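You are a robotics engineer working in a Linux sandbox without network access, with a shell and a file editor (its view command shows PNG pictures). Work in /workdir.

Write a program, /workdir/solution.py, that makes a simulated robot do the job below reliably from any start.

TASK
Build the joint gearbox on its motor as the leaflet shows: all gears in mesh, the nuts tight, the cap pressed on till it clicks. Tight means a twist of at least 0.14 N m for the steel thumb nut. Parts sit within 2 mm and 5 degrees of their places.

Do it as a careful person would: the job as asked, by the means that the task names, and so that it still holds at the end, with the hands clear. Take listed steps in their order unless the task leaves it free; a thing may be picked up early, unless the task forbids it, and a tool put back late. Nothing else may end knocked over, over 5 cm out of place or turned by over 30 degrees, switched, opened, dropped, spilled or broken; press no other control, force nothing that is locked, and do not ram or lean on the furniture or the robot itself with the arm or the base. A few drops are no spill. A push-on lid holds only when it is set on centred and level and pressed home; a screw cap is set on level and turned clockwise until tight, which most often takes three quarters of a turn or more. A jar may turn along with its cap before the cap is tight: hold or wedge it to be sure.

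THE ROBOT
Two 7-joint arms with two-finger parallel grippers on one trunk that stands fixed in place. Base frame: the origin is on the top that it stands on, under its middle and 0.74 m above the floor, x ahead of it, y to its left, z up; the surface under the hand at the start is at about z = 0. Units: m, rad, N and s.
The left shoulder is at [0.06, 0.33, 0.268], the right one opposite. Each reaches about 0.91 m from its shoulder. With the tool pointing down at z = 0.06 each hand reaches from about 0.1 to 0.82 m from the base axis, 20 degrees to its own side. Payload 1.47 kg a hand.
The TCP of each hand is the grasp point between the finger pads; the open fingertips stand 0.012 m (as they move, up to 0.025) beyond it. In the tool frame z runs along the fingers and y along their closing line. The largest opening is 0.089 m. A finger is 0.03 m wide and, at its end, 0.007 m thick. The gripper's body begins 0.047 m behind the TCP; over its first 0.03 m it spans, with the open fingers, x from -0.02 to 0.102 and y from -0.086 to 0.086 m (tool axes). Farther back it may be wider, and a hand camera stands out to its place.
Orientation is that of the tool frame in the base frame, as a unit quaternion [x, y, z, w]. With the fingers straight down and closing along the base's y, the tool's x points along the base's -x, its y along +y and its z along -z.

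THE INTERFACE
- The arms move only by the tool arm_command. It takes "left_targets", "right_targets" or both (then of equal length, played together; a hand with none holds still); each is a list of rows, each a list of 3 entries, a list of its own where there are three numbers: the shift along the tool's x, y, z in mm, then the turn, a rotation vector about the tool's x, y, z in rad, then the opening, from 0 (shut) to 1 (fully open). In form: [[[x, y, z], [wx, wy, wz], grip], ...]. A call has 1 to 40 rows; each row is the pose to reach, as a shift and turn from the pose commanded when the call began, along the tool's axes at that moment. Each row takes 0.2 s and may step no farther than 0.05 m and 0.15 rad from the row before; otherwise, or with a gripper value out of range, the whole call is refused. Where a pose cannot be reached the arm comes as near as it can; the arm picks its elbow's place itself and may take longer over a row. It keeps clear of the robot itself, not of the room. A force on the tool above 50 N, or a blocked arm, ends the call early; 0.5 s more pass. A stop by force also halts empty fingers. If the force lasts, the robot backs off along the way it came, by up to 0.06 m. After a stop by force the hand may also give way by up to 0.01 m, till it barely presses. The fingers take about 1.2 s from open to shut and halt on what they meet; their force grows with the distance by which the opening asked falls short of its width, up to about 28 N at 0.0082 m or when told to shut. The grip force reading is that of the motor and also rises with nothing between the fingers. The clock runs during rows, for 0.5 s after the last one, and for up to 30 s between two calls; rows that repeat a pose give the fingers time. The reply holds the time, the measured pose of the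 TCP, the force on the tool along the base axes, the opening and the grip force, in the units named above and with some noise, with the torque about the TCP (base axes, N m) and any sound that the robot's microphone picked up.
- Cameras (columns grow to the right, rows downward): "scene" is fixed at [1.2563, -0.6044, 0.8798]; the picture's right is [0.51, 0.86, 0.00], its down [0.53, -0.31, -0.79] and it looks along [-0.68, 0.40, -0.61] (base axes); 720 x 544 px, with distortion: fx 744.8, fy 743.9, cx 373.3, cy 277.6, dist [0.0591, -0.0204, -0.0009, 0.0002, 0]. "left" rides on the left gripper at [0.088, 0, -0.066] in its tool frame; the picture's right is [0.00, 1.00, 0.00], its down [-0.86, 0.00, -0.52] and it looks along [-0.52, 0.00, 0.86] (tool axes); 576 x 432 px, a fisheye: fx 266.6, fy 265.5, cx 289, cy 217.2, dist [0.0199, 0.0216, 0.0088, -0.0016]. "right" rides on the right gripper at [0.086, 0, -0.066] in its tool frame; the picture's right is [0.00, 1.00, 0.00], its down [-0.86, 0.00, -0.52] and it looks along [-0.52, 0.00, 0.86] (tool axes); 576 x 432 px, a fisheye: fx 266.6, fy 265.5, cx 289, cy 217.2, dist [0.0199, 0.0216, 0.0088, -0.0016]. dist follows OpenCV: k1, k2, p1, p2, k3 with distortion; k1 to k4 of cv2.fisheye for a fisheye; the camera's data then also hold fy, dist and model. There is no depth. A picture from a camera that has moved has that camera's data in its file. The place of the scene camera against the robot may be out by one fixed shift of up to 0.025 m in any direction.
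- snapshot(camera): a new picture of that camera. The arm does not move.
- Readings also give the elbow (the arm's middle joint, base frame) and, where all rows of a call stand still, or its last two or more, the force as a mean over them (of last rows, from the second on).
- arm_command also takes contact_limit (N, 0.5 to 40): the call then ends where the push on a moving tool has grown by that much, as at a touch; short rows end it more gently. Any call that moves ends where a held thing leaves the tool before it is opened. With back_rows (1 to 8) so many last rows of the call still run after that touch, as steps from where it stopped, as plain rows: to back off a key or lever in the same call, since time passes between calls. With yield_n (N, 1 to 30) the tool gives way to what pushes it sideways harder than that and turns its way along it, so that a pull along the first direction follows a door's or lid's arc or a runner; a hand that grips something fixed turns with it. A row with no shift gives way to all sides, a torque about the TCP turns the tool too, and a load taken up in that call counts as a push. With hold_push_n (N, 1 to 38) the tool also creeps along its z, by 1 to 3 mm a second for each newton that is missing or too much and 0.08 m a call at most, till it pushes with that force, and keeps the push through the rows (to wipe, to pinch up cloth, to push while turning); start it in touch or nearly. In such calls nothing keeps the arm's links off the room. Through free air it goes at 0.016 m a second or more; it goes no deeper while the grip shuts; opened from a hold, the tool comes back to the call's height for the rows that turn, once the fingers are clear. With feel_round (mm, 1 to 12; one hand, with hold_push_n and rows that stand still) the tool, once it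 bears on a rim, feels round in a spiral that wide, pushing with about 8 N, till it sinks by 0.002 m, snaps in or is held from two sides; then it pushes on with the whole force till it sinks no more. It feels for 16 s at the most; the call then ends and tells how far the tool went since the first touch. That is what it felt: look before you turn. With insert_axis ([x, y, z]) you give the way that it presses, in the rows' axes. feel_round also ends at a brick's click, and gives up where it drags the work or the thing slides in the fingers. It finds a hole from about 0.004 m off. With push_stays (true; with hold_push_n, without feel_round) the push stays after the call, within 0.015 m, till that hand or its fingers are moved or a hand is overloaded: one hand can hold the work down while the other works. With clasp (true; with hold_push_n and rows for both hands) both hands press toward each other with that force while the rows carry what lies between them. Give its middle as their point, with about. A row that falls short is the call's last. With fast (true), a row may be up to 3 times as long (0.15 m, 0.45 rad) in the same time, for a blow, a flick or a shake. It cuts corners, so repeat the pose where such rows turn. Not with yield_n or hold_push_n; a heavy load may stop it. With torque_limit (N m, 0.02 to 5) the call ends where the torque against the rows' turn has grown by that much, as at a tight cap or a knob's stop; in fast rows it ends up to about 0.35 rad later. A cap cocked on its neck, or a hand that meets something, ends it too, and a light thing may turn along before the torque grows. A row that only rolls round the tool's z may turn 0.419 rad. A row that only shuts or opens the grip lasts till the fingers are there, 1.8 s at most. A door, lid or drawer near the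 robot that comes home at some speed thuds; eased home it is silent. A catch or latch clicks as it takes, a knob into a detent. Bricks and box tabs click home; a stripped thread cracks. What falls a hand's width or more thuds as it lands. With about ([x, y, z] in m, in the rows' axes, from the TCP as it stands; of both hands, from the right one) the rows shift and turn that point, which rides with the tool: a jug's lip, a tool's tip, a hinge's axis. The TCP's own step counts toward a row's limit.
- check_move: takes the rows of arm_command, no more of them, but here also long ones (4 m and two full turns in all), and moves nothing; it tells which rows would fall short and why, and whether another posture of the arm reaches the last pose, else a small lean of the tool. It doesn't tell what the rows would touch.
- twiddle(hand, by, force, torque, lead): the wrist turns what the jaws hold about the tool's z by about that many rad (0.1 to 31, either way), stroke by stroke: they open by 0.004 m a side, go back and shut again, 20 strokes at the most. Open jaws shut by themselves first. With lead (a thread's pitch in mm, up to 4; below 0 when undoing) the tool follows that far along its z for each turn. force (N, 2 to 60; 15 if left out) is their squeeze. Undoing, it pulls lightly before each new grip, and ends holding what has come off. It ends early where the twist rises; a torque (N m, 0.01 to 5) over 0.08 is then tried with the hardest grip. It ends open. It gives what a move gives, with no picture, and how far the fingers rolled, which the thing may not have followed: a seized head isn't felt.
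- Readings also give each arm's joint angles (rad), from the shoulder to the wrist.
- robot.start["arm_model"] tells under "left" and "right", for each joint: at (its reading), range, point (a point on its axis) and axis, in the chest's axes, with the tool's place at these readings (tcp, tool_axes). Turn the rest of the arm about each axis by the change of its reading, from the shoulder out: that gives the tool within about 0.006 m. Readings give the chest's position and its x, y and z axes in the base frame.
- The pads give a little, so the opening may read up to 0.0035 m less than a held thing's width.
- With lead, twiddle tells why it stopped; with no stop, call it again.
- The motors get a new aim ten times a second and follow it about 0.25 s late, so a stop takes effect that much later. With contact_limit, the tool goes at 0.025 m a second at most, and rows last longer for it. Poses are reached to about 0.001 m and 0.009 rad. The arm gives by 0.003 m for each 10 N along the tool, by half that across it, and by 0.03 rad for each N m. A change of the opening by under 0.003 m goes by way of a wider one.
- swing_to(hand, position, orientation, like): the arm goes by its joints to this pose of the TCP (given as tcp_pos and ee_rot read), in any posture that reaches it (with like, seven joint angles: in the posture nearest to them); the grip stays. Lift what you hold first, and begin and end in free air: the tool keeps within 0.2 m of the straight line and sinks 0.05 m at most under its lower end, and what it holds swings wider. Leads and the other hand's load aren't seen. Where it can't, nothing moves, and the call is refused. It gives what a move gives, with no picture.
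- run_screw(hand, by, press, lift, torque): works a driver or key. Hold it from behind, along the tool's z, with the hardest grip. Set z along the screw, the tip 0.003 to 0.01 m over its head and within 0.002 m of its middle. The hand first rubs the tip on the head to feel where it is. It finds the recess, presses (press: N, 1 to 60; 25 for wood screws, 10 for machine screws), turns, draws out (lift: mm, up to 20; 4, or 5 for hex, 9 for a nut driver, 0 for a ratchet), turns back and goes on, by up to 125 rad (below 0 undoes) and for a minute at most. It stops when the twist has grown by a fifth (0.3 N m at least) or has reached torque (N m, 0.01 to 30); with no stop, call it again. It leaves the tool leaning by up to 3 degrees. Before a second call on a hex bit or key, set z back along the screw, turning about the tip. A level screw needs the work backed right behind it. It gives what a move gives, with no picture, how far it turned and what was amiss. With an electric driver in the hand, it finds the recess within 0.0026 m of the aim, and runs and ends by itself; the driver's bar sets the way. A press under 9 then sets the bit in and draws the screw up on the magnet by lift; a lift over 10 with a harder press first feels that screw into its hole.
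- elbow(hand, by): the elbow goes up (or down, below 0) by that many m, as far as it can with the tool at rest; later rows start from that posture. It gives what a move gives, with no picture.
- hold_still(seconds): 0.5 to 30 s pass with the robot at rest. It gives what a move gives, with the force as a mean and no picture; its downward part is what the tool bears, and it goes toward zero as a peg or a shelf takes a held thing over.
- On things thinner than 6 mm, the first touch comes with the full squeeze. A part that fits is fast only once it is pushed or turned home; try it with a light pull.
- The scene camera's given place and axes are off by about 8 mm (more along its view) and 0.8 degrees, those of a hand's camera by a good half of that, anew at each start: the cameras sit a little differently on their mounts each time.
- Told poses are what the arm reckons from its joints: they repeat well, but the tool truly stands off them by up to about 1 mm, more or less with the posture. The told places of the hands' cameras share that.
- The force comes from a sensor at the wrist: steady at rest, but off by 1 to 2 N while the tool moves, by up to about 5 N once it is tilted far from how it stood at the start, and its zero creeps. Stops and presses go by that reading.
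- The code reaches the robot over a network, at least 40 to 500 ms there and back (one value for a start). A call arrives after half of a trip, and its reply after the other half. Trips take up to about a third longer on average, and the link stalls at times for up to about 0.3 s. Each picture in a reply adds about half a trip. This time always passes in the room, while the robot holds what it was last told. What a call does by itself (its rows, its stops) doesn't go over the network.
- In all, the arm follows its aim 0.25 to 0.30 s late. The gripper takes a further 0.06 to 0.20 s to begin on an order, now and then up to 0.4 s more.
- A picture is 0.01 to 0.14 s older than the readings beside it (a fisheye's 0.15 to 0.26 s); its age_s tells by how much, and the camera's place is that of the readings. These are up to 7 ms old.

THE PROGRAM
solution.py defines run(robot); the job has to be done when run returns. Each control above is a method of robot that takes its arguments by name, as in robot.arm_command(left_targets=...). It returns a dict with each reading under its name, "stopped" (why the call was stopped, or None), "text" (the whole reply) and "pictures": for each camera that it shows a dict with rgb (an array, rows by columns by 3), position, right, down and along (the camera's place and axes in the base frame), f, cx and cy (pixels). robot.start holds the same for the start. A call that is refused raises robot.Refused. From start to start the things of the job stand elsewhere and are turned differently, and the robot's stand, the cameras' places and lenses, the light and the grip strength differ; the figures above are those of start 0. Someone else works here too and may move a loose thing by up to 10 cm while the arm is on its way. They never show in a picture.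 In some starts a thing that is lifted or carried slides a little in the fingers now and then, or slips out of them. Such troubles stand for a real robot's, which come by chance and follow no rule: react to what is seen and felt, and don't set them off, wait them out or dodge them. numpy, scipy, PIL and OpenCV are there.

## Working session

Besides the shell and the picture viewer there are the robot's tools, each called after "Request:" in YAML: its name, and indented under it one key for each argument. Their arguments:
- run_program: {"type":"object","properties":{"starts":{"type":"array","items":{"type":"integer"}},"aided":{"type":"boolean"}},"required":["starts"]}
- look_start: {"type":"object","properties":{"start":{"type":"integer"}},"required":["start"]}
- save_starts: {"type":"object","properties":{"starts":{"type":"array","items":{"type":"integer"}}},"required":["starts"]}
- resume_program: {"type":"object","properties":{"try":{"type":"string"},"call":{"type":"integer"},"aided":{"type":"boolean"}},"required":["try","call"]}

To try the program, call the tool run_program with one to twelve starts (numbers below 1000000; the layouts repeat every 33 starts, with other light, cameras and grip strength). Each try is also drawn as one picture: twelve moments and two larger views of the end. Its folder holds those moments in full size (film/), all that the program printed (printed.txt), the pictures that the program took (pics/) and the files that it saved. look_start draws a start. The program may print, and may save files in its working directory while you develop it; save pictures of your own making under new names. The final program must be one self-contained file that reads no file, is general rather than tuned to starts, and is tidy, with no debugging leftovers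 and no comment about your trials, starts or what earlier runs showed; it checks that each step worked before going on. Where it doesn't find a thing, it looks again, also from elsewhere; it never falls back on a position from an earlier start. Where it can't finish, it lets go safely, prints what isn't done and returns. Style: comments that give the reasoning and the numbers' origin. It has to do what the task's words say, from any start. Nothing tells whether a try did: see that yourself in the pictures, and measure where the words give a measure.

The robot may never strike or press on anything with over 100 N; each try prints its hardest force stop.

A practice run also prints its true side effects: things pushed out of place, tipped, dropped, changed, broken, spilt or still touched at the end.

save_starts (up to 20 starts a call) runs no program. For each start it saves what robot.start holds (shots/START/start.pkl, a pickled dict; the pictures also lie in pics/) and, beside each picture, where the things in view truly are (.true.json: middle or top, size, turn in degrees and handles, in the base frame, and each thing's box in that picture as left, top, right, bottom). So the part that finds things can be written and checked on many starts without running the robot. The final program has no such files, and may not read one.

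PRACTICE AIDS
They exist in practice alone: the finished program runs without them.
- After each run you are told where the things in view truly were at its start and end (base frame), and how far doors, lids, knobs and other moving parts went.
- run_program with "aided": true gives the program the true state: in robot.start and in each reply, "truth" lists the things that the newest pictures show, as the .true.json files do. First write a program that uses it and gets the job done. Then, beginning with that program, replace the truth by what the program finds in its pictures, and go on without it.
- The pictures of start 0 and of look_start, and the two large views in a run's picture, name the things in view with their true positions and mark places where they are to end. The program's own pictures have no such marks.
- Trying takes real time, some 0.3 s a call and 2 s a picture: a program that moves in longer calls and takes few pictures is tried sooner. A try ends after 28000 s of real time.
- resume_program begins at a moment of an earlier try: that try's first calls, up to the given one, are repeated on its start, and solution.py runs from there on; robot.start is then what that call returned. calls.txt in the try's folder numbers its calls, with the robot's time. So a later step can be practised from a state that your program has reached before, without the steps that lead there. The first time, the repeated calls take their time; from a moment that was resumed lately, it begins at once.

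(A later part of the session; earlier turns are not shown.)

```bash
cd /workdir; sed -n 1,380p src/60_job.py
```

```text
# ============================================== The job ==============================================

HOVER = 0.075               # over a grasp: the whole part shows, at about 0.7 mm a pixel
LIFT = 0.05                 # of a carried part: over all others, yet no long way to fall
OVER_MOTOR = 0.122          # the height of a carried part's foot before it is lowered
LEANS = (0.0, -0.35, -0.7, -1.0)    # for what lies out of upright reach; below 0 the camera is on top
LEAN_LIMITS = (-1.03, 0.63)         # beyond them the gripper's motor or its camera meets the table
NUT_TORQUE = 0.2            # the task asks for 0.14 at least

Grasp = namedtuple("Grasp", "reach style width opening")


def top_grasps(part, lean, offset=0.0):
    """Places and axes of the tool from which the fingers close on the part from over its top, and how
    wide it is there. `offset` moves it off the middle of the pads."""
    kind, width, tips = part.kind, part.kind.width, part.kind.tips
    if kind is RING:            # across its wall, with the inner pad on two teeth
        spokes = np.repeat(np.arange(0, 42, 2) * kind.period, 2)
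        yaws, spots = spokes + np.resize([0.5, -0.5], 42) * np.pi, 0.055 * heading(spokes)
    elif kind is CARRIER:       # leaning fingers would not centre in its fork; they take an arm
        by_arm = bool(lean or offset)
        spokes, width = np.repeat(np.arange(3) * THIRD, 2), 0.02 if by_arm else width
        yaws = spokes + np.resize([0, np.pi], 6) + (0 if by_arm else np.pi / 2)
        spots = (0.031 + abs(offset) if by_arm else CARRIER_ARM - width / 2) * heading(spokes)
        tips = tips if part.standing else 0.001
    else:                       # a planet off the pads' middle, so that the fingers fit inside the ring
        yaws = np.arange(24) * np.pi / 12
        spots = heading(yaws) * (offset or 0.006 * (kind is PLANET and not lean))
    # Leaning fingers hold near their lower corner.
    axes, corner, tip = pointing_down(yaws, lean), FINGER_HALF_WIDTH * np.sign(lean), tip_length(width)
    places = spots - axes @ [corner * 2 / 3, 0, tip]
    places[:, 2] = tips - (axes @ [corner, 0, tip])[:, 2]
    places, axes = part.place + places @ part.axes.T, part.axes @ axes
    lowest = places[:, 2] + axes[:, 2, 2] * tip - np.abs(axes[:, 2, :2]) @ [FINGER_HALF_WIDTH, width / 2 + 0.012]
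    places[:, 2] += np.maximum(0.001 - lowest, 0)
    level = np.abs(axes[:, 2, 1]) < 0.25        # or a finger would land on the part as it comes down
    return places[level], axes[level], width


def side_grasps(part, lean, turns):
    """The same for a toppled part: across its widest drum, with the hand turned by `turns` from the
    bearing of its axis. Leaning the hand the other way then turns it toward upright."""
    (radius, low, high), axis = DRUMS[part.kind][0], part.axes[:, 2]
    waist, tip = part.place + axis * (low + high) / 2, tip_length(2 * radius)
    # The pads reach well past the waist, but their lower corner stays 1 mm over the ground.
    depth = 0.3 * radius
    spare = waist[2] - part.lowest - 0.001 - depth * np.cos(lean)
    shift = np.sign(lean) * max(FINGER_HALF_WIDTH - spare / max(abs(np.sin(lean)), 1e-3), 0)
    axes = pointing_down(bearing(axis) + (np.arange(12) * np.pi / 6 if abs(axis[2]) > 0.95 else np.array(turns)), lean)
    return waist - axes @ [shift, 0, tip - depth], axes, 2 * radius


def pinches(part):
    """Grasps with upright fingers on whatever sticks out of a cramped spot, the deepest and squarest
    first. Rubber pads hold up to about 0.5 rad off square, unless both touch only with their ends."""
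    spokes = heading(np.arange(72) * np.pi / 36)
    skin = np.vstack([radius * spokes + UP * z for radius, *ends in DRUMS[part.kind] for z in np.linspace(*ends, 9)])
    skin = part.place + skin @ part.axes.T
    summit, found = at_height(part.middle, skin[:, 2].max()), []
    for yaw, offset, bite in itertools.product(np.arange(18) * np.pi / 18, (0, 0.01, -0.01), (0.012, 0.008, 0.005)):
        axes = pointing_down(yaw + np.array([0, np.pi]))
        points = (skin - summit) @ axes[0]
        points = points[(np.abs(points[:, 0] - offset) < FINGER_HALF_WIDTH) & (points[:, 2] < bite)]
        if len(points):
            one, two = (points[across > across.max() - 0.0004].mean(0) for across in (-points[:, 1], points[:, 1]))
            width = two[1] - one[1]
            skew = np.arctan2(np.linalg.norm((two - one)[::2]), width)
            if skew < 0.5 and min(one[2], two[2]) < bite - 0.0015 and width > 0.008:
                place = summit + axes[0] @ [offset, one[1] + width / 2, bite - tip_length(width)]
                found.append((skew + 20 * abs(offset) - 40 * bite, (np.array([place, place]), axes, width)))
    return [style for _, style in sorted(found, key=lambda pinch: pinch[0])]


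def grasps(part):
    """All styles of grasp, the best first. The last ones are only good for getting a part out of a corner."""
    styles = []
    if part.kind not in DRUMS or part.slope < 0.6:
        styles += [top_grasps(part, lean) for lean in LEANS] + [top_grasps(part, 0.0, offset) for offset in (0.01, -0.01)]
    if part.kind in DRUMS and not part.standing:
        styles += [side_grasps(part, lean, [np.pi * (lean > 0)]) for lean in (*LEAN_LIMITS, -0.7, 0.3)]
        styles += [side_grasps(part, lean, [0, np.pi]) for lean in LEANS]
    return [style for style in styles if len(style[0])] + (pinches(part) if part.kind in DRUMS else [])


def righting_lean(held):
    """The lean of the hand that brings a held part nearest to upright. A gear falls onto its foot from
    up to 0.9 rad, but does not stay on its edge; short of that it is laid on its rim and its hub."""
    axis, middle = held.axes[:, 2], np.mean(LEAN_LIMITS)
    upright = wrap(np.arctan2(-axis[0], -axis[2]) - middle) + middle
    short = upright - np.clip(upright, *LEAN_LIMITS)
    if held.kind in (PLANET, SUN) and abs(short) > 0.9:
        (rim, _, _), (hub, low, high) = DRUMS[held.kind]
        upright -= np.sign(short) * (np.pi / 2 + np.arctan2(rim - hub, high - low))
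    return np.clip(upright, *LEAN_LIMITS)


def is_seated(part):
    """Whether no side of a part stands high. What could hold one up is 4.1 mm high at the least."""
    return part.place[2] + part.slope * part.kind.radius < part.kind.home + 0.0028


def best_of(reaches):
    return min((reach for reach in reaches if reach), key=lambda reach: reach.cost, default=None)


class Job:
    def __init__(self, robot):
        self.robot, self.room = robot, Room()
        self.hands = [Hand(robot, side, self.room) for side in SIDES]
        self.hands[0].other, self.hands[1].other = self.hands[::-1]
        self.built = []         # (kind, its stud or None) of what is on the motor
        self.ring_angle = 0.0
        self.lifted_at = None   # where the last part was picked up
        self.used_spots = []    # where parts have been set down
        self.misses = []        # parts that turned out not to be there, or could not be grasped
        self.sweeps = 0         # how often the whole bench has been searched since a part was last picked up
        self.tumbled = set()    # kinds of which a part may no longer stand upright
        self.gallery = []       # views of the motor as it was after the last step
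        self.stray = None       # a part that has, or may have, fallen on the motor

    # ---- Getting to know the place ----

    def size_up(self):
        """Finds the motor and the leaflet roughly. Till they are known, the hands can safely look
        elsewhere only by rising and turning on the spot."""
        for twist in (1.2, -2.4, 1.2):
            views = [hand.look() for hand in self.hands]
            scene = self.hands[0].view(self.robot.snapshot(camera="scene")["pictures"]["scene"], own=False)
            motor, quality = fit_motor([scene] + views, find_motor([scene] + views))
            if quality > 0.35 and self.set_room([scene] + views, motor, doubt=0.02):
                return
            for hand in self.hands:
                hand.move(at_height(hand.place, min(hand.place[2] + 0.04, 0.42)), turn(UP * twist) @ hand.axes)
        raise Trouble("the motor and the leaflet were not found")

    def set_room(self, views, motor, doubt):
        """The bench ends at a wall behind the leaflet."""
        leaflet, toward, quality = fit_leaflet(views, motor)
        if quality > 0.12:
            self.room.motor, self.room.leaflet, self.room.doubt = motor, leaflet, doubt
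            self.room.wall = (toward, motor.middle @ toward + BENCH_DEPTH / 2)
        return quality > 0.12

    def look_from(self, hands, place, yaw, lean):
        """A view from about that pose; nearer to the arm or turned a little if it has to be."""
        shifts, turns = (a.ravel() for a in np.meshgrid([0, 0.04, 0.08], [0, 0.35, -0.35]))
        axes, extra = pointing_down(yaw + turns, lean), 30 * shifts + np.abs(turns)
        reach = best_of(hand.reach(place + np.outer(shifts, unit(at_height(hand.arm.shoulder - place, 0))),
                                   axes, extra=extra) for hand in hands)
        if reach:
            with suppress(NoWay):
                reach.hand.travel(reach.posture)
                return reach.hand.look()
        return None

    def circle_round(self, hands, place, yaws, back=0.0, lean=0.0):
        """Views from these sides, with the hand that far `back` from the place."""
        views = [self.look_from(hands, place - back * heading(yaw), yaw, lean) for yaw in yaws]
        return [view for view in views if view]

    def learn(self, hand):
        """Calibrates a hand's camera on the bare motor. Turning over one spot shows where the tool's
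        axis is in the picture; two heights give its direction. The high views also show the parts."""
        hand.grip(FULL_OPENING)
        first = bearing(self.room.motor.middle - hand.arm.shoulder) + np.pi
        rounds = []
        for height, way in ((0.15, 1), (0.28, -1)):
            yaws = first + way * THIRD * np.arange(-1, 2)
            rounds.append(self.circle_round([hand], self.room.motor.middle + UP * height, yaws))
            if len(rounds[0]) < 2:
                raise Trouble(f"the {hand.side} hand can't get over the motor")
            hand.mount, motor, miss = calibrate(sum(rounds, []), hand.told_mount, self.room.motor)
            note("calibrated", len(rounds[-1]), hand.side, (hand.mount - hand.told_mount) / MM, motor.middle / MM, np.degrees(motor.square), miss)
        if miss > 0.8:
            raise Trouble(f"the {hand.side} camera's views of the motor don't agree")
        motor.stud = find_stud(rounds[0], motor) if hand.other.motor is None else hand.other.motor.stud
        motor.stud += wrap(motor.square - motor.stud, np.pi / 2)
        hand.motor, self.gallery = motor, rounds[0]
        self.set_room(sum(rounds, []), motor, doubt=0.003)
        for view in rounds[1]:
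            spot(view, self.room)

    def get_ready(self):
        """The arm with less room goes second, so that the other has made way."""
        for hand in self.hands:
            hand.motor, hand.mount = None, hand.told_mount
        self.size_up()
        for hand in sorted(self.hands, key=lambda hand: -hand.slack(hand.q).min()):
            self.learn(hand)

    def candidates(self, kind):
        """What has been sighted of a kind, the likeliest first."""
        def worth(part):
            misses = sum(miss.kind is kind and apart(miss.place, part.place) < 0.02 for miss in self.misses)
            return part.trust - 10 * kind.radius - 0.4 * misses

        return sorted((part for part in self.room.parts if part.kind is kind and worth(part) > 0), key=worth)[::-1]

    def search(self, kind):
        """Looks over the bench from one place after another, till a part of that kind shows."""
        while not self.candidates(kind):
            if self.sweeps == 3:
                raise Lost(f"no {kind.name} was found that could be taken")
            views = []
            for radius, count, twist in ((0.0, 3, 1.0), (0.22, 8, 0.0), (0.30, 8, np.pi)):
                for angle in (np.arange(count) + self.sweeps / 3) * 2 * np.pi / count:
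                    place = self.room.motor.middle + radius * heading(angle) + UP * 0.25
                    for view in self.circle_round(self.hands, place, [angle + twist]):
                        spot(view, self.room)
                        views.append(view)
                    if self.candidates(kind):
                        return self.candidates(kind)[0]
            self.sweeps += 1
            self.misses.clear()     # with nothing else to go by, those get another try
            for view in views:
                spot(view, self.room, missing=kind)
        return self.candidates(kind)[0]

    def examine(self, part):
        """Finds out from four sides how a part lies that may have tumbled."""
        kind, room = part.kind, self.room
        part.trust = min(part.trust, 10 * kind.radius + 0.3)       # any new sighting counts for more
        yaws = bearing(room.motor.middle - part.place) + np.pi / 4 + np.arange(4) * np.pi / 2
        over = at_height(part.place, 0.07 + kind.radius / 2)
        views = self.circle_round(self.hands, over, yaws, back=0.02)
        if len(views) < 3:      # far out or close to a column, only a leaning hand gets near
            views += self.circle_round(self.hands, over, yaws, back=-0.05, lean=-0.8)
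        for view in views:
            spot(view, room)
            view.maps[kind][view.covered(room.solids())] = np.nan
        part = self.sighted(kind, part.middle)
        if part:
            seen, quality = identify(views, part, 0.014, (-0.001, 0.016)) if views else (part, 0.0)
            note("examined", len(views), kind.name, seen.middle / MM, "slope", np.degrees(seen.slope), "az", np.degrees(bearing(seen.axes[:, 2])), "low", seen.lowest / MM, quality)
            if quality > 0.2:
                room.parts[room.parts.index(part)] = replace(seen, trust=part.trust + 0.5)
            else:
                self.misses.append(part)

    def find_stray(self):
        """Takes the last views of the motor again, and sees whether a part has come to lie on it."""
        kind, room, pairs = self.stray.kind, self.room, []
        for before in self.gallery:
            before.hand.travel(before.posture)
            before.hand.grip(before.opening)
            pairs.append((before.hand.look(), before))
        part, quality = find_fallen(pairs, kind, self.gallery[0].hand.motor)
        note("stray", kind.name, *((part.middle / MM, "slope", np.degrees(part.slope), "az", np.degrees(bearing(part.axes[:, 2])), "low", part.lowest / MM) if part else ()), quality)
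        room.parts.remove(self.stray)
        self.stray = replace(part, trust=self.stray.trust) if quality > 0.15 else None
        if self.stray:
            room.parts = [other for other in room.parts if not overlap(part, other)] + [self.stray]

    def sighted(self, kind, place):
        near = [part for part in self.room.parts if part.kind is kind and apart(part.middle, place) < 0.03]
        return min(near, key=lambda part: apart(part.middle, place), default=None)

    # ---- Picking up ----

    def plan_grasp(self, part):
        """The best way to grasp a part; with 7 mm of play a side, if there is room for that."""
        for (style, (places, axes, width)), play in itertools.product(enumerate(grasps(part)), (0.007, 0.003)):
            opening = width + 2 * play
            reach = best_of(self.reach_in(hand, places, axes, HOVER, width, opening) if part is self.stray
                            else hand.reach(places, axes, HOVER, part, opening=opening) for hand in self.hands)
            if reach:
                return Grasp(reach, style, width, opening)
        return None

    @staticmethod
    def adjust_grasp(part, grasp):
        """Much the same grasp for the part as it has been measured since, or None."""
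        hand = grasp.reach.hand
        for style, (places, axes, width) in enumerate(grasps(part)):
            close = (apart(places, hand.place) < 0.03) & (np.linalg.norm(rotvec(hand.axes.T @ axes), axis=1) < 0.3)
            if close.any() and abs(width - grasp.width) < 0.002 and (style == 0) == (grasp.style == 0):
                reach = hand.reach(places[close], axes[close], HOVER, part, opening=grasp.opening)
                if reach and hand.can_go(reach.place, reach.axes):
                    return Grasp(reach, style, width, grasp.opening)
        return None

    def measure_below(self, hand, part):
        """Measures a part once more from over it, as things get moved. Returns None if it is not as expected."""
        kind, room, view = part.kind, self.room, hand.look()
        if part.standing:       # a toppled nut mirrors the table too well to be spotted from every side
            spot(view, room)
            part = self.sighted(kind, part.middle)
        if part is None or (kind in self.tumbled and not part.examined):
            note("gone", kind.name)
            return None
        seen, quality = measure(view, part, 0.009) if part.standing else track(view, part)
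        note("measured", hand.side, kind.name, seen.middle / MM, np.degrees(seen.angle), np.degrees(seen.slope), quality)
        if quality < (0.15 if part.examined else 0.3):
            self.misses.append(part)
            self.tumbled.add(kind)
            part.examined = False
            return None
        seen.examined = part.examined
        room.parts[room.parts.index(part)] = seen
        if kind is CARRIER and seen.standing and seen.place[2] > 0 and all(other.kind is not BLOCK for other in room.parts):
            room.parts.append(Part(BLOCK, at_height(seen.place, 0), trust=np.inf))
        return seen

    def approach(self, kind):
        """Brings an open hand over a part of that kind. Returns the part and how to grasp it."""
        for _ in range(16):
            part = self.search(kind)
            if kind in self.tumbled and not part.examined:
                self.find_stray() if part is self.stray else self.examine(part)
                continue
            grasp = self.plan_grasp(part)
            try:
                if grasp is None:
                    raise NoWay
                hand = grasp.reach.hand
                hand.travel(grasp.reach.posture)
            except NoWay:
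                note("no grasp", kind.name, part.place / MM, grasp is None)
                self.misses.append(part)
                continue
            note("style", grasp.style, hand.side, grasp.opening / MM)
            hand.grip(grasp.opening)
            if part is self.stray:
                self.misses.append(part)    # should it turn out not to be there, other sightings come up
                return part, grasp
            part = self.measure_below(hand, part)
            grasp = part and self.adjust_grasp(part, grasp)
            if grasp:
                return part, grasp
        raise Trouble(f"no {kind.name} could be measured")

    def close_on(self, part, grasp):
        """Lowers the open fingers round a part, closes them and looks how it sits between them. One
        that has tumbled is known less well, and only has to be held."""
        reach, kind = grasp.reach, part.kind
        hand, exact = reach.hand, part.standing and part is not self.stray
        part.examined = False       # from now on it may get pushed about
        hand.go(reach.place + UP * (HOVER - 0.02), reach.axes)
        high = hand.lower(reach.place, reach.axes, 0.03, limit=6)
        if high > (0.002 if exact else 0.006):
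            raise Trouble(f"the fingers met something beside the {kind.name}")
        if high > 0.002:
            hand.move(hand.aim[0] + UP * 0.001)
        hand.grip(0.0)
        note("grip", kind.name, hand.width / MM, (hand.place - reach.place) / MM)
        if abs(hand.width - grasp.width) > (0.0025 if exact else 0.48 * grasp.width):
            raise Trouble(f"what the fingers closed on was not as wide as a {kind.name}")
        # Closing has pushed the part to the middle between the pads.
        closing = hand.axes[:, 1]
        part = replace(part, place=part.place + closing * ((hand.place - reach.place) @ closing))
        if not exact:
            return hand.hold(part)
        seen, quality = refit(hand.look(), part, unit(np.cross(closing, UP)), 0.012)
        note("gripped", (seen.place - part.place) @ hand.axes / MM, np.degrees(seen.angle - part.angle), quality)
        if quality < 0.15 or apart(seen.place, part.place) > 0.004:
            raise Trouble(f"the {kind.name} is not in the middle of the fingers")
        hand.hold(seen if kind not in (RING, CARRIER) else part)

    @staticmethod
    def check_hold(hand, view):
        """Sees whether the held part has slid down in the fingers, and returns where it is now."""
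        part = hand.holding()
        pads = hand.place + hand.axes[:, 2] * (tip_length(hand.width) - 0.004)
        seen, quality = locate(view, part, pads) if part.kind is RING else refit(view, part, UP, 0.012)
        note("hold", (seen.place - part.place) @ hand.axes / MM, "spin", np.degrees(seen.angle - part.angle), "tilt", np.degrees(seen.tilt), quality)
        if quality < 0.15:
            raise Trouble(f"the {part.kind.name} has shifted in the fingers")
        hand.hold(seen)
        return seen

    def check_motor(self, hand, view):
        """The motor stands loose, so sideways pushes can shift it."""
        motor, quality = track_motor(view, hand.motor)
        shift, spin = motor.middle - hand.motor.middle, motor.square - hand.motor.square
        note("motor", shift / MM, np.degrees(spin), quality)
        if quality > 0.3 and (np.linalg.norm(shift) > 0.0018 or abs(spin) > 0.035):
            spin *= abs(spin) > 0.02        # less than that is the fit's own error
            for each in self.hands:
                each.motor = Motor(each.motor.middle + shift, each.motor.square + spin, each.motor.stud + spin)
            self.room.motor, self.ring_angle = hand.motor, self.ring_angle + spin
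```

```bash
cd /workdir; sed -n 380,720p src/60_job.py; cat /tmp/e3.py; grep -c right runs/032_start26/printed.txt runs/032_start23/printed.txt
```

```text
            self.room.motor, self.ring_angle = hand.motor, self.ring_angle + spin

    def lift(self, hand):
        """Raises what has just been grasped; with care from the motor, where it may be caught."""
        part = hand.holding()
        outward = at_height(part.middle - self.room.motor.middle, 0)
        under_tray = RIM_OUTER + part.kind.radius + 0.003 - np.linalg.norm(outward)
        if part.middle[2] > TRAY_FLOOR - 0.01:
            return hand.go(hand.aim[0] + UP * (OVER_MOTOR - part.lowest), step=0.005, contact_limit=10)
        if under_tray > 0:
            hand.go(hand.aim[0] + unit(outward) * under_tray + UP * 0.004, step=0.005, contact_limit=10)
        hand.go(hand.aim[0] + UP * LIFT, step=0.012)

    def fetch(self, kind):
        """Picks up an upright part of that kind with upright fingers, and returns the hand. One that
        can't be taken so is first set down where it can."""
        for _ in range(10):
            part, grasp = self.approach(kind)
            hand, ready = grasp.reach.hand, part.standing and part is not self.stray and grasp.style == 0
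            self.close_on(part, grasp)
            self.room.parts = [other for other in self.room.parts if other not in (part, self.stray)]
            self.lifted_at, self.stray, self.sweeps = part.place, None, 0
            self.lift(hand)
            if ready:
                return hand
            self.put_down(hand)
        raise Trouble(f"the {kind.name} could not be stood upright within reach")

    def free_spots(self, hand):
        """Spots on the table for what a hand holds, the best first: with room round them, in easy reach,
        ahead of the robot's own columns, near by, and not where a part has been set down before."""
        room, steps = self.room, np.arange(-0.3, 0.31, 0.03)
        spots = room.motor.middle + np.array(list(itertools.product(steps, steps, [0]))) @ turn(UP * room.motor.square).T
        free = np.minimum(room.distance(spots + UP * 0.01), room.part_distance(spots)) - hand.held.kind.radius
        cost = (10 * np.maximum(0.09 - free, 0) + np.abs(apart(spots, hand.arm.shoulder) - 0.45)
                + 5 * np.maximum(0.22 - spots[:, 0], 0) + apart(spots, hand.place) / 2
                + sum(0.2 * (apart(spots, spot) < 0.05) for spot in self.used_spots))
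        return spots[np.argsort(cost)[:12]]

    def put_down(self, hand):
        """Sets the held part on the table, as near to upright as the hand can lean."""
        held, kind, room = hand.held, hand.held.kind, self.room
        spots = np.repeat(self.free_spots(hand), 8, 0)
        axis, lean = held.axes[:, 2], righting_lean(held)
        axes = pointing_down(np.arange(len(spots)) * np.pi / 4, lean)
        middles = axes @ (held.place + axis * kind.height / 2)
        places = spots - middles
        places[:, 2] = max(kind.underside((axes[0] @ axis)[2]) - middles[0, 2],
                           np.abs(axes[0, 2]) @ [FINGER_HALF_WIDTH, 0, tip_length(hand.width)])
        reach = hand.reach(places, axes, LIFT, extra=np.arange(len(spots)) // 8 * 0.1)
        if reach is None:
            raise Trouble(f"there is no free spot for the {kind.name}")
        hand.travel(reach.posture)
        hand.lower(reach.place - UP * 0.002, reach.axes, 0.025, limit=4)
        part = hand.holding()
        note("put down", kind.name, part.middle / MM, "lean", lean, "slope", np.degrees(part.slope), "low", part.lowest / MM)
        room.parts.append(Part(kind, at_height(part.middle, 0), part.angle, trust=2 + 10 * kind.radius))
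        self.used_spots.append(part.middle)
        self.let_go(hand, HOVER, play=0.006)

    @staticmethod
    def let_go(hand, rise, play=0.0025):
        """Opens just enough to be free, as room is short on the motor, and rises."""
        hand.held = None
        hand.grip(hand.width + 2 * play)
        hand.go(hand.aim[0] + UP * rise, step=0.012)

    # ---- Building ----

    def finger_room(self, motor, places, axes, opening):
        """For each tool pose on the motor, the least distance from the fingers to what stands there.
        Surfaces that they are meant to come close over are taken 2 mm lower."""
        soles = np.array([(x, side * (opening / 2 + out), tip_length(opening) - back)
                          for x in np.linspace(-1, 1, 7) * FINGER_HALF_WIDTH for side in (-1, 1)
                          for out, back in ((0, 0), (FINGER_THICKNESS, 0), (0.013, 0.012), (0.023, 0.031))])
        points = places[:, None] + soles @ axes.transpose(0, 2, 1)
        drums = [(None, SHAFT_RADIUS, SHAFT_TOP), (None, RIM_OUTER, TRAY_FLOOR - 0.002)]
        drums += [(stud, *size) for stud in range(3) for size in ((PIN_RADIUS, SHOULDER), (THREAD_RADIUS, STUD_TOP))]
        for kind, stud in self.built:
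            drums += [(stud, radius, kind.home + top - 0.002 * (top == TEETH)) for radius, _, top in DRUMS.get(kind, ())]
            drums += [(arm, 0.01, NUT.home - 0.002) for arm in (None, 0, 1, 2) if kind is CARRIER]
        z, radial = points[..., 2], apart(points, motor.middle)
        square = np.abs((points - motor.middle) @ turn(UP * motor.square))[..., :2].max(-1)
        gaps = [outside(apart(points, motor.seat(stud, 0)) - radius, z - top) for stud, radius, top in drums]
        gaps.append(outside(square - PLATE_HALF, z - PLATE_TOP + 0.002))
        if self.built:
            gaps.append(outside(np.maximum(RING_BORE - radial, radial - RIM_OUTER), z - RING.home - RING.height))
        return np.min(gaps, (0, 2))

    def reach_in(self, hand, places, axes, rise, width, opening):
        """The best of several tool poses on the motor, or None; 3 mm round the fingers is room enough."""
        room = np.minimum(*(self.finger_room(hand.motor, places, axes, size) for size in (width, opening)))
        if (room < -0.0015).all():
            return None
        extra = np.where(room < -0.0015, np.inf, 600 * np.maximum(0.003 - room, 0))
        reach = hand.reach(places, axes, rise, self.room.motor, extra, opening)
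        if reach: note("fit room", room[reach.index] / MM)
        return reach

    def home_angles(self, kind, motor, stud):
        """The angles at which a part may go in. Teeth that meet have rolled equal arcs, so the
        ring's turn from a gap facing the stud sets the turn of that planet and of the sun."""
        spoke = motor.stud + (stud or 0) * THIRD
        rolled = wrap(self.ring_angle - spoke, RING.period) * RING.repeats
        first = spoke + {PLANET: rolled / PLANET.repeats, SUN: -rolled / SUN.repeats}.get(kind, 0)
        count = kind.repeats if kind in (PLANET, SUN, CARRIER) else 24
        return first + np.arange(count) * 2 * np.pi / count

    def plan_fit(self, hand):
        """The best way to bring the held part home, and the stud that it goes on."""
        held, kind = hand.held, hand.held.kind
        studs = [stud for stud in range(3) if (kind, stud) not in self.built] if COUNTS[kind] > 1 else [None]
        options = [(stud, angle) for stud in studs for angle in self.home_angles(kind, hand.motor, stud)]
        axes = turn(np.outer([angle for _, angle in options], UP)) @ held.axes.T
        places = np.array([hand.motor.seat(stud, kind.home) for stud, _ in options]) - axes @ held.place
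        reach = self.reach_in(hand, places, axes, OVER_MOTOR - kind.home, kind.width, kind.width + 0.005)
        if reach is None:
            raise Trouble(f"there is no room for the {hand.side} hand on the motor")
        return reach, options[reach.index][0]

    def bring_near(self, hand, reach):
        """Stays low as far as the motor's side, if there is such a way."""
        part, middle = hand.holding(), self.room.motor.middle
        side = middle + unit(at_height(part.place - middle, 0)) * (RIM_OUTER + part.kind.radius + 0.035)
        place = side + UP * LIFT - reach.axes @ hand.held.place
        (posture,), (good,) = hand.arm.solve(place[None], reach.axes[None], reach.posture[None])
        if good and apart(part.place, middle) > apart(side, middle) and hand.slack(posture).min() > 0:
            with suppress(NoWay):
                hand.travel(posture)

    def carry(self, hand):
        """Takes the held part over its place, and allows for how it has shifted on the way."""
        reach, _ = self.plan_fit(hand)
        self.bring_near(hand, reach)
        for _ in range(3):
            hand.travel(reach.posture)
            view = hand.look()
            self.check_motor(hand, view)
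            if self.check_hold(hand, view).slope > 0.12:
                raise Trouble(f"the {hand.held.kind.name} hangs askew in the fingers")
            reach, stud = self.plan_fit(hand)
            if apart(reach.place, hand.place) < 0.02 and np.linalg.norm(rotvec(hand.axes.T @ reach.axes)) < 0.35:
                return reach, stud
        raise Trouble(f"the {hand.held.kind.name} keeps shifting in the fingers")

    def lay_in(self, hand, reach):
        """Lowers the ring into the tray. The rim is only 4.1 mm high, and the ring may have slid as far
        in the fingers, so it is the camera that tells whether it is down."""
        hand.lower(reach.place - UP * 0.0005, reach.axes, RIM_TOP - RING.home + 0.012, limit=8)
        for _ in range(3):
            ring = self.check_hold(hand, hand.look())
            note("high", (ring.place[2] - RING.home) / MM, np.degrees(ring.tilt), (hand.place - reach.place) / MM)
            if is_seated(ring):
                break
            if ring.slope > 0.02:    # one side is in the tray; that way lies the room for the other
                hand.move(hand.aim[0] + unit(at_height(ring.axes[:, 2], 0)) * 0.0015, step=0.001, contact_limit=8)
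            else:
                hand.move(rest=1, hold_push_n=3, feel_round=4)
            hand.move(hand.aim[0] - UP * max(hand.holding().place[2] - RING.home + 0.001, 0), step=0.002, contact_limit=8)
        return True

    @staticmethod
    def slide_on(hand, reach):
        """Lowers a planet, the sun or the carrier over its posts. Where it bears on a post, the hand feels
        round for the bore; where teeth bear on teeth, it turns the gear to and fro. That is 10 mm or more
        above the seat, so a stop below is the seat itself, met early by a part that has slid in the fingers."""
        kind = hand.held.kind
        hand.lower(reach.place - UP * 0.0005, reach.axes, SHAFT_TOP - kind.home + 0.012, limit=8)
        for attempt in range(6):
            high = hand.place[2] - reach.place[2]
            note("high", high / MM, (hand.place - reach.place) / MM)
            if high < (0.008 if attempt or kind is CARRIER else 0.002):
                return True
            if high < RING.height + 0.003 and kind is not CARRIER:
                hand.wiggle(kind.period / 2)
            else:
                hand.move(rest=1, hold_push_n=3, feel_round=4)
            hand.move(at_height(hand.aim[0], reach.place[2] - 0.0005), step=0.002, contact_limit=8)
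        raise Trouble(f"the {kind.name} stays {high / MM:.0f} mm above its seat")

    def screw_on(self, hand, reach):
        """Sets a nut on its stud, turns it down and tells whether it came tight. Its thread, of pitch
        1 mm, begins 5.5 mm above its seat; the stud's top is 11 mm above it."""
        hand.lower(reach.place + UP * 0.005, reach.axes, 0.016, limit=3)
        hand.move(rest=3, hold_push_n=4)
        for _ in range(3):
            nut = self.check_hold(hand, hand.look())
            note("nut high", (nut.place[2] - NUT.home) / MM, (hand.place - reach.place) / MM)
            if nut.place[2] < NUT.home + 0.008:
                break
            hand.move(rest=1, hold_push_n=4, feel_round=3)
        else:
            raise Trouble("the nut did not find its stud")
        hand.held = None
        hand.grip(hand.width + 0.005)
        rolled = 0
        while rolled < 70:      # twice the thread's 5.5 turns
            # The tool follows the lead only roughly, so the fingertips are set by the head's lower edge anew.
            foot = NUT.home + max(0.0055 - rolled / (2 * np.pi) * MM, 0)
            hand.move(at_height(hand.aim[0], foot + 0.005 + tip_length(NUT.width)), step=0.005)
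            reply = hand.twiddle(by=11, lead=1.0, torque=NUT_TORQUE)
            rolled += max(reply.get("fingers rolled", 0), 5)
            note("twiddle", (hand.place - reach.place)[:2] / MM, (hand.place[2] - tip_length(NUT.width) - foot) / MM, (reply["stopped"] or "")[:60], reply.get("fingers rolled"), rolled)
            if "torque asked" in (reply["stopped"] or ""):
                return True
        return False

    def press_on(self, hand, reach):
        """Pushes the cap onto the shaft and tells whether it clicked. That takes about 17 N, in its last
        millimetre; if it slides in the fingers before that, the shut fingertips press on its top."""
        hand.sounds = ""
        high = hand.lower(reach.place, reach.axes, SHAFT_TOP - CAP.home + 0.012, limit=5)
        note("cap high", high / MM)
        for _ in range(2):
            if high > 0.006:        # on the shaft's top, 12 mm above its seat
                hand.move(rest=1, hold_push_n=3, feel_round=4)
            hand.move(at_height(hand.aim[0], reach.place[2] - 0.008), step=0.001, contact_limit=24)
            high = hand.place[2] - reach.place[2]
            note("cap", (hand.place - reach.place) / MM, hand.sounds)
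            if "snap" in hand.sounds:
                return True
            hand.move(hand.aim[0] + UP * 0.003)
        if high > 0.006:
            raise Trouble("the cap did not find the shaft")
        self.let_go(hand, 0.035)
        hand.grip(0.0)
        top = hand.motor.seat(None, CAP.home + CAP.height + tip_length(0))
        hand.lower(top - UP * 0.008, hand.aim[1], 0.02, limit=35)
        return "snap" in hand.sounds

    def check_seat(self, hand, kind, stud):
        """Looks from three sides at a part that has been let go. Returns it and the views."""
        motor = hand.motor
        views = [hand.look()] + self.circle_round([hand], motor.seat(None, 0.16), yaw_of(hand.axes) + THIRD * np.array([1, 2]))
        seat = motor.seat(stud, kind.home)
        part, quality = inspect(views, kind, seat)
        note("inspect", len(views), kind.name, (part.place - seat) / MM, np.degrees(part.angle), np.degrees(part.tilt), quality)
        if kind in (RING, PLANET):      # the ring lies loose, and a planet may have turned it
            ring = part if kind is RING else inspect(views, RING, motor.seat(None, RING.home))[0]
            note("ring", np.degrees(ring.angle))
            self.ring_angle = ring.angle
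        return part, views

    def take_back(self, hand, part):
        """Takes hold of a part on the motor and lifts it off; a nut is undone."""
        places, axes, width = top_grasps(part, 0.0)
        reach = self.reach_in(hand, places, axes, HOVER, width, width + 0.006)
        if reach is None:
            raise Trouble(f"the {part.kind.name} stands high, and there is no room to take it back")
        hand.travel(reach.posture)
        hand.grip(width + 0.006)
        self.close_on(part, Grasp(reach, 0, width, width + 0.006))
        if part.kind is NUT:
            held, hand.held = hand.held, None
            for _ in range(4):
                reply = hand.twiddle(by=-11, lead=-1.0)
                note("undo", reply["stopped"], hand.width / MM)
                if reply["stopped"]:
                    break
            hand.grip(0.0)
            hand.held = held
        self.lifted_at = part.place
        self.lift(hand)

    def install(self, kind):
        hand = self.fetch(kind)
        fit = {RING: self.lay_in, NUT: self.screw_on, CAP: self.press_on}.get(kind, self.slide_on)
        for _ in range(4):
            reach, stud = self.carry(hand)
            felt = fit(hand, reach)
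            self.let_go(hand, 0.16 - hand.place[2])
            # A black cap among the nuts shows too poorly; its click says more.
            if felt and kind is CAP:
                return self.built.append((kind, stud))
            part, views = self.check_seat(hand, kind, stud)
            if felt and is_seated(part):
                self.gallery = views
                return self.built.append((kind, stud))
            note("TAKE BACK", felt)
            self.take_back(hand, part)
        raise Trouble(f"the {kind.name} does not go home")

    def recover(self, trouble):
        """Gets the hands empty and clear of things, and looks for what has been dropped."""
        if isinstance(trouble, Slip):
            self.tumbled.add(trouble.part.kind)
            self.room.parts = [part for part in self.room.parts if part is not self.stray]
            self.stray = Part(trouble.part.kind, self.room.motor.seat(None, TRAY_FLOOR), trust=2.5 + 10 * trouble.part.kind.radius)
            self.room.parts.append(self.stray)
        for hand in self.hands:
            if not hand.held and hand.jaws == 0:
                hand.grip(hand.width + 0.008)
            if hand.place[2] < 0.15 and hand.move(at_height(hand.place, 0.16), step=0.005, contact_limit=12):
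                self.let_go(hand, 0.16 - hand.place[2])     # what it holds is caught
            if hand.held:
                self.put_down(hand)
        if isinstance(trouble, Slip):
            middle = at_height(self.lifted_at + trouble.part.place, 0.5) / 2
            for view in self.circle_round(self.hands, middle, bearing(self.room.motor.middle - middle) + np.array([0, 2, -2])):
                spot(view, self.room)

    def persist(self, step, tries, trouble=None):
        """Does a step, and after a mishap tidies up and does it again."""
        for _ in range(tries):
            try:
                if trouble:
                    self.recover(trouble)
                return step()
            except Lost:
                raise
            except Trouble as new:
                print(f"Trying again: {new}")
                note("TROUBLE", new)
                trouble = new
        raise trouble

    def stand_clear(self):
        """Leaves both hands empty, open and well above the work."""
        for hand in self.hands:
            if hand.place[2] < 0.24:
                hand.move(at_height(hand.place, 0.25))
            hand.grip(FULL_OPENING)


def run(robot):
    job = Job(robot)
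    steps = [kind for kind, count in COUNTS.items() for _ in range(count)]
    try:
        job.persist(job.get_ready, 3)
        for kind in steps:
            job.persist(lambda: job.install(kind), 12)
        print("The gearbox is built.")
    except Trouble as trouble:
        print(f"Stopped, as {trouble}. Not fitted: {', '.join(kind.name for kind in steps[len(job.built):])}.")
    try:
        job.persist(job.stand_clear, 3, Trouble())
    except Trouble as trouble:
        print(f"The hands are not clear, as {trouble}.")

def run(robot):
    np.set_printoptions(precision=2, suppress=True, linewidth=200)
    global note
    note = lambda *a: None
    job = Job(robot); room = job.room; T = robot.start["truth"]
    m = [t for t in T if "motor" in t["name"]][0]; l = [t for t in T if "leaflet" in t["name"]][0]
    mc = np.array(m["centre"]) * [1, 1, 0]; tb = heading(np.radians(l["yaw"] + 90))
    room.motor = Motor(mc, np.radians(m["yaw"]), 0.); room.leaflet = (np.array(l["centre"]) * [1, 1, 0] - tb * .0965, tb); tw = heading(np.radians(m["yaw"] + 90)); room.wall = (tw, mc @ tw + .45); room.doubt = .003
    p = Part(PLANET, np.array([.159, .332, 0]) if mc[1] > .15 else np.array([.161, .365, 0]), 0.); room.parts = [p]
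    for h in job.hands: h.grip(.0326)
    for h, leans, sws in ((job.hands[1], (.6, .45, -.7), (0.,)), (job.hands[0], (-.7, -.85, -1., .6), (0., 1.2, -1.2, 1.7, -1.7))):
      for lean in leans:
        places, axes, w = top_grasps(p, lean)
        for sw in sws:
            up, g1 = h.arm.solve(places + UP * HOVER, axes, h.arm.guess(places, np.full(len(places), sw)))
            lo, g2 = h.arm.solve(places, axes, up)
            s = np.minimum(h.slack(up, True, None, w + .014), h.slack(lo, True, p, w + .014)).min(1)
            ok = np.flatnonzero(g1 & g2 & (s > 0))
            for i in ok[np.argsort(lo[ok, 3] - 10 * s[ok])][:2]:
                tag = "%s lean %.2f yaw %d slack %.0f" % (h.side, lean, np.degrees(wrap(yaw_of(axes[i]))), s[i] * 1000)
                try: h.travel(up[i])
                except Trouble as e:
                    print(tag, up[i], "TRAVEL", str(e)[-40:]); continue
                t = robot.check_move(**h.rows(*h.line(places[i], axes[i], 0.025)))["text"]
                print(tag, up[i], "q4 %.2f d %.2f" % (lo[i, 3], np.abs(lo[i] - up[i]).max()), t[:22], t[26:100])
runs/032_start26/printed.txt:0
runs/032_start23/printed.txt:0
```

```bash
cd /workdir; ls runs | tail -30; ls shots | head -50; cat dev/g12.py; cat dev/mk.sh dev/final.sh; cat dev/fake.py
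```

```text
026_start10
026_start12
026_start14
026_start2
026_start21
026_start5
026_start7
027_start0
028_start11
028_start13
028_start16
028_start17
028_start18
028_start4
029_start37
029_start44
029_start46
029_start49
029_start50
029_start51
029_start52
029_start53
029_start55
029_start56
029_start58
029_start59
030_start46
031_start56
032_start23
032_start26
0
1
10
11
12
13
14
15
16
17
18
19
2
20
21
22
23
24
25
26
27
28
29
3
30
31
32
33
34
35
36
4
5
6
7
8
9
from d0 import *
sol.note=lambda *a:None
for st,xy in ((23,(.161,.365)),(26,(.159,.332))):
    d=start(st); room,H=rig(d); trueroom(room,truth(st)); room.doubt=.003
    p=min(room.parts,key=lambda p:apart(p.place,xy)); print(st,p.kind.name,p.place); room.parts=[p]
    h=H[0]
    for lean in (-.5,-.7,-.85,-1.,.45,.6):
        places,axes,w=top_grasps(p,lean)
        for sw in (0,.6,-.6,1.2,-1.2,1.7,-1.7):
            up,g1=h.arm.solve(places+UP*HOVER,axes,h.arm.guess(places,np.full(len(places),sw)))
            lo,g2=h.arm.solve(places,axes,up)
            s1=h.slack(up,True,None,w+.014); s2=h.slack(lo,True,p,w+.014); links=h.shape()[2]; links=links[links>=2]
            s=np.minimum(s1,s2).min(1); ok=g1&g2&(s>-.008)
            if ok.any(): print(' lean',lean,'sw',sw,*['%d:%.0f(q4 %.2f q7 %.1f)'%(np.degrees(wrap(yaw_of(axes[i]))),s[i]*1000,lo[i,3],lo[i,6]) for i in np.flatnonzero(ok)])
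#!/bin/bash
# mk.sh [extra dev files...]: builds solution.py from the sections
cd /workdir; cat src/[0-9]*.py "$@" > solution.py; cp solution.py dev/sol.py
#!/bin/bash
# final.sh: builds the clean solution.py
cd /workdir; cat src/[0-9]*.py | grep -v -E '^\s*(if reach: )?note\(' > solution.py
"""kinematic stand-in for the robot: tests the planning only"""
import sys; from d0 import *
import sol
LOG=[]
def note(*a): LOG.append(' '.join(str(np.round(x,1)) if isinstance(x,(np.ndarray,float)) else str(x) for x in a))
sol.note=note
class Sim:
    class Refused(Exception): pass
    def __init__(s,d):
        s.start=d; s.arm={h:Arm(h,d) for h in SIDES}; s.q={h:np.array(d[h+'_joint angles']) for h in SIDES}; s.w={h:.0888 for h in SIDES}; s.n={'swing':0,'rows':0,'look':0}; s.path=[]; s.sweep=0
    def reply(s,**k):
        o=dict(stopped=None,text='',**k)
        for h in SIDES:
            (p,),(R,)=s.arm[h].tool(s.q[h]); o.update({h+'_tcp_pos':p,h+'_ee_rot':Rotation.from_matrix(R).as_quat(),h+'_joint angles':s.q[h],h+'_grip_width':s.w[h]})
        return o
    def swing_to(s,hand,position,orientation,like):
        s.path.append((hand,s.q[hand].copy(),np.array(like),dict(s.q))); s.sweep+=np.abs(np.array(like)-s.q[hand]).max(); s.q[hand]=np.array(like); s.n['swing']+=1; return s.reply()
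    def arm_command(s,left_targets=None,right_targets=None,**k):
        h,rows=('left',left_targets) if left_targets else ('right',right_targets); (p,),(R,)=s.arm[h].tool(s.q[h]); d,w,g=rows[-1]
        P=p+R@np.array(d)*MM
        if k.get('contact_limit')==24: P=p
        q=s.q[h][None]
        for d_,w_,_ in rows[:-1]:
            if not k: q,ok=s.arm[h].solve((p+R@np.array(d_)*MM)[None],(R@turn(w_))[None],q)
        q,ok=s.arm[h].solve(P[None],(R@turn(w))[None],q)
        if not ok[0]: LOG.append(f'LINE not ok {h} {q.round(2)}')
        s.q[h]=q[0]; s.w[h]=g*FULL_OPENING if g>0 else s.width; s.n['rows']+=len(rows); return s.reply(heard='snap')
    def check_move(s,**k): return {'text':'ok'}
    def hold_still(s,seconds): return s.reply()
    def twiddle(s,**k): o=s.reply(); o['stopped']='torque asked'; return o
def trial(st):
    LOG.clear(); d=start(st); T=truth(st); r=Sim(d); tr=Room(); trueroom(tr,T)
    def look(h): r.n['look']+=1; return True
    Hand.look=look
    sol.calibrate=lambda v,t,m:(t,Motor(tr.motor.middle,tr.motor.square),0.); sol.find_stud=lambda v,m:tr.motor.stud
    sol.spot=lambda v,room,missing=None:None; sol.measure=lambda v,p,s:(replace(p),1.); sol.refit=lambda v,p,w,s:(p,1.); sol.locate=lambda v,p,x:(p,1.); sol.track_motor=lambda v,m:(m,1.); sol.identify=None; sol.inspect=lambda v,k,s:(Part(k,s,.03),1.)
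    def size_up(j):
        j.room.motor,j.room.leaflet,j.room.wall,j.room.doubt,j.room.parts=tr.motor,tr.leaflet,tr.wall,.02,list(tr.parts)
        for p in tr.parts: p.trust=2.
    Job.size_up=size_up
    def set_room(j,v,m,doubt): j.room.motor=m; j.room.doubt=doubt
    Job.set_room=set_room
    if not hasattr(Job,'_inst'): Job._inst=Job.install
    def inst(j,k): r.kind=k; j._inst(k); r.job=j
    Job.install=inst
    if not hasattr(Job,'_close'): Job._close=Job.close_on
    def close(j,p,g): r.width=g.width; j._close(p,g)
    Job.close_on=close
    n={k:sum(p.kind is k for p in tr.parts) for k in COUNTS}; sol.COUNTS.update({k:(3 if k in(PLANET,NUT) else 1) for k in COUNTS})
    t0=time.time()
    try: sol.run(r)
    except Trouble as e: LOG.append(f'FATAL {e}')
    leans=[l.split()[1] for l in LOG if l.startswith('style') and l.split()[1]!='0']
    rooms=[l.split()[-1] for l in LOG if l.startswith('fit room')]
    print(st,'seen',sum(n.values()),'built',len(r.job.built) if hasattr(r,'job') else 0,r.n,'sweep %.0f'%r.sweep,'%.0fs'%(time.time()-t0),''.join(l.split()[1][0] for l in LOG if l.startswith('measured')),leans,'rooms',rooms[1::2],*sorted(set(l for l in LOG if l.split()[0] in('TROUBLE','FATAL','LINE'))),flush=True)
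    return r
if __name__=='__main__':
    for st in map(int,sys.argv[1:]): trial(st)
```

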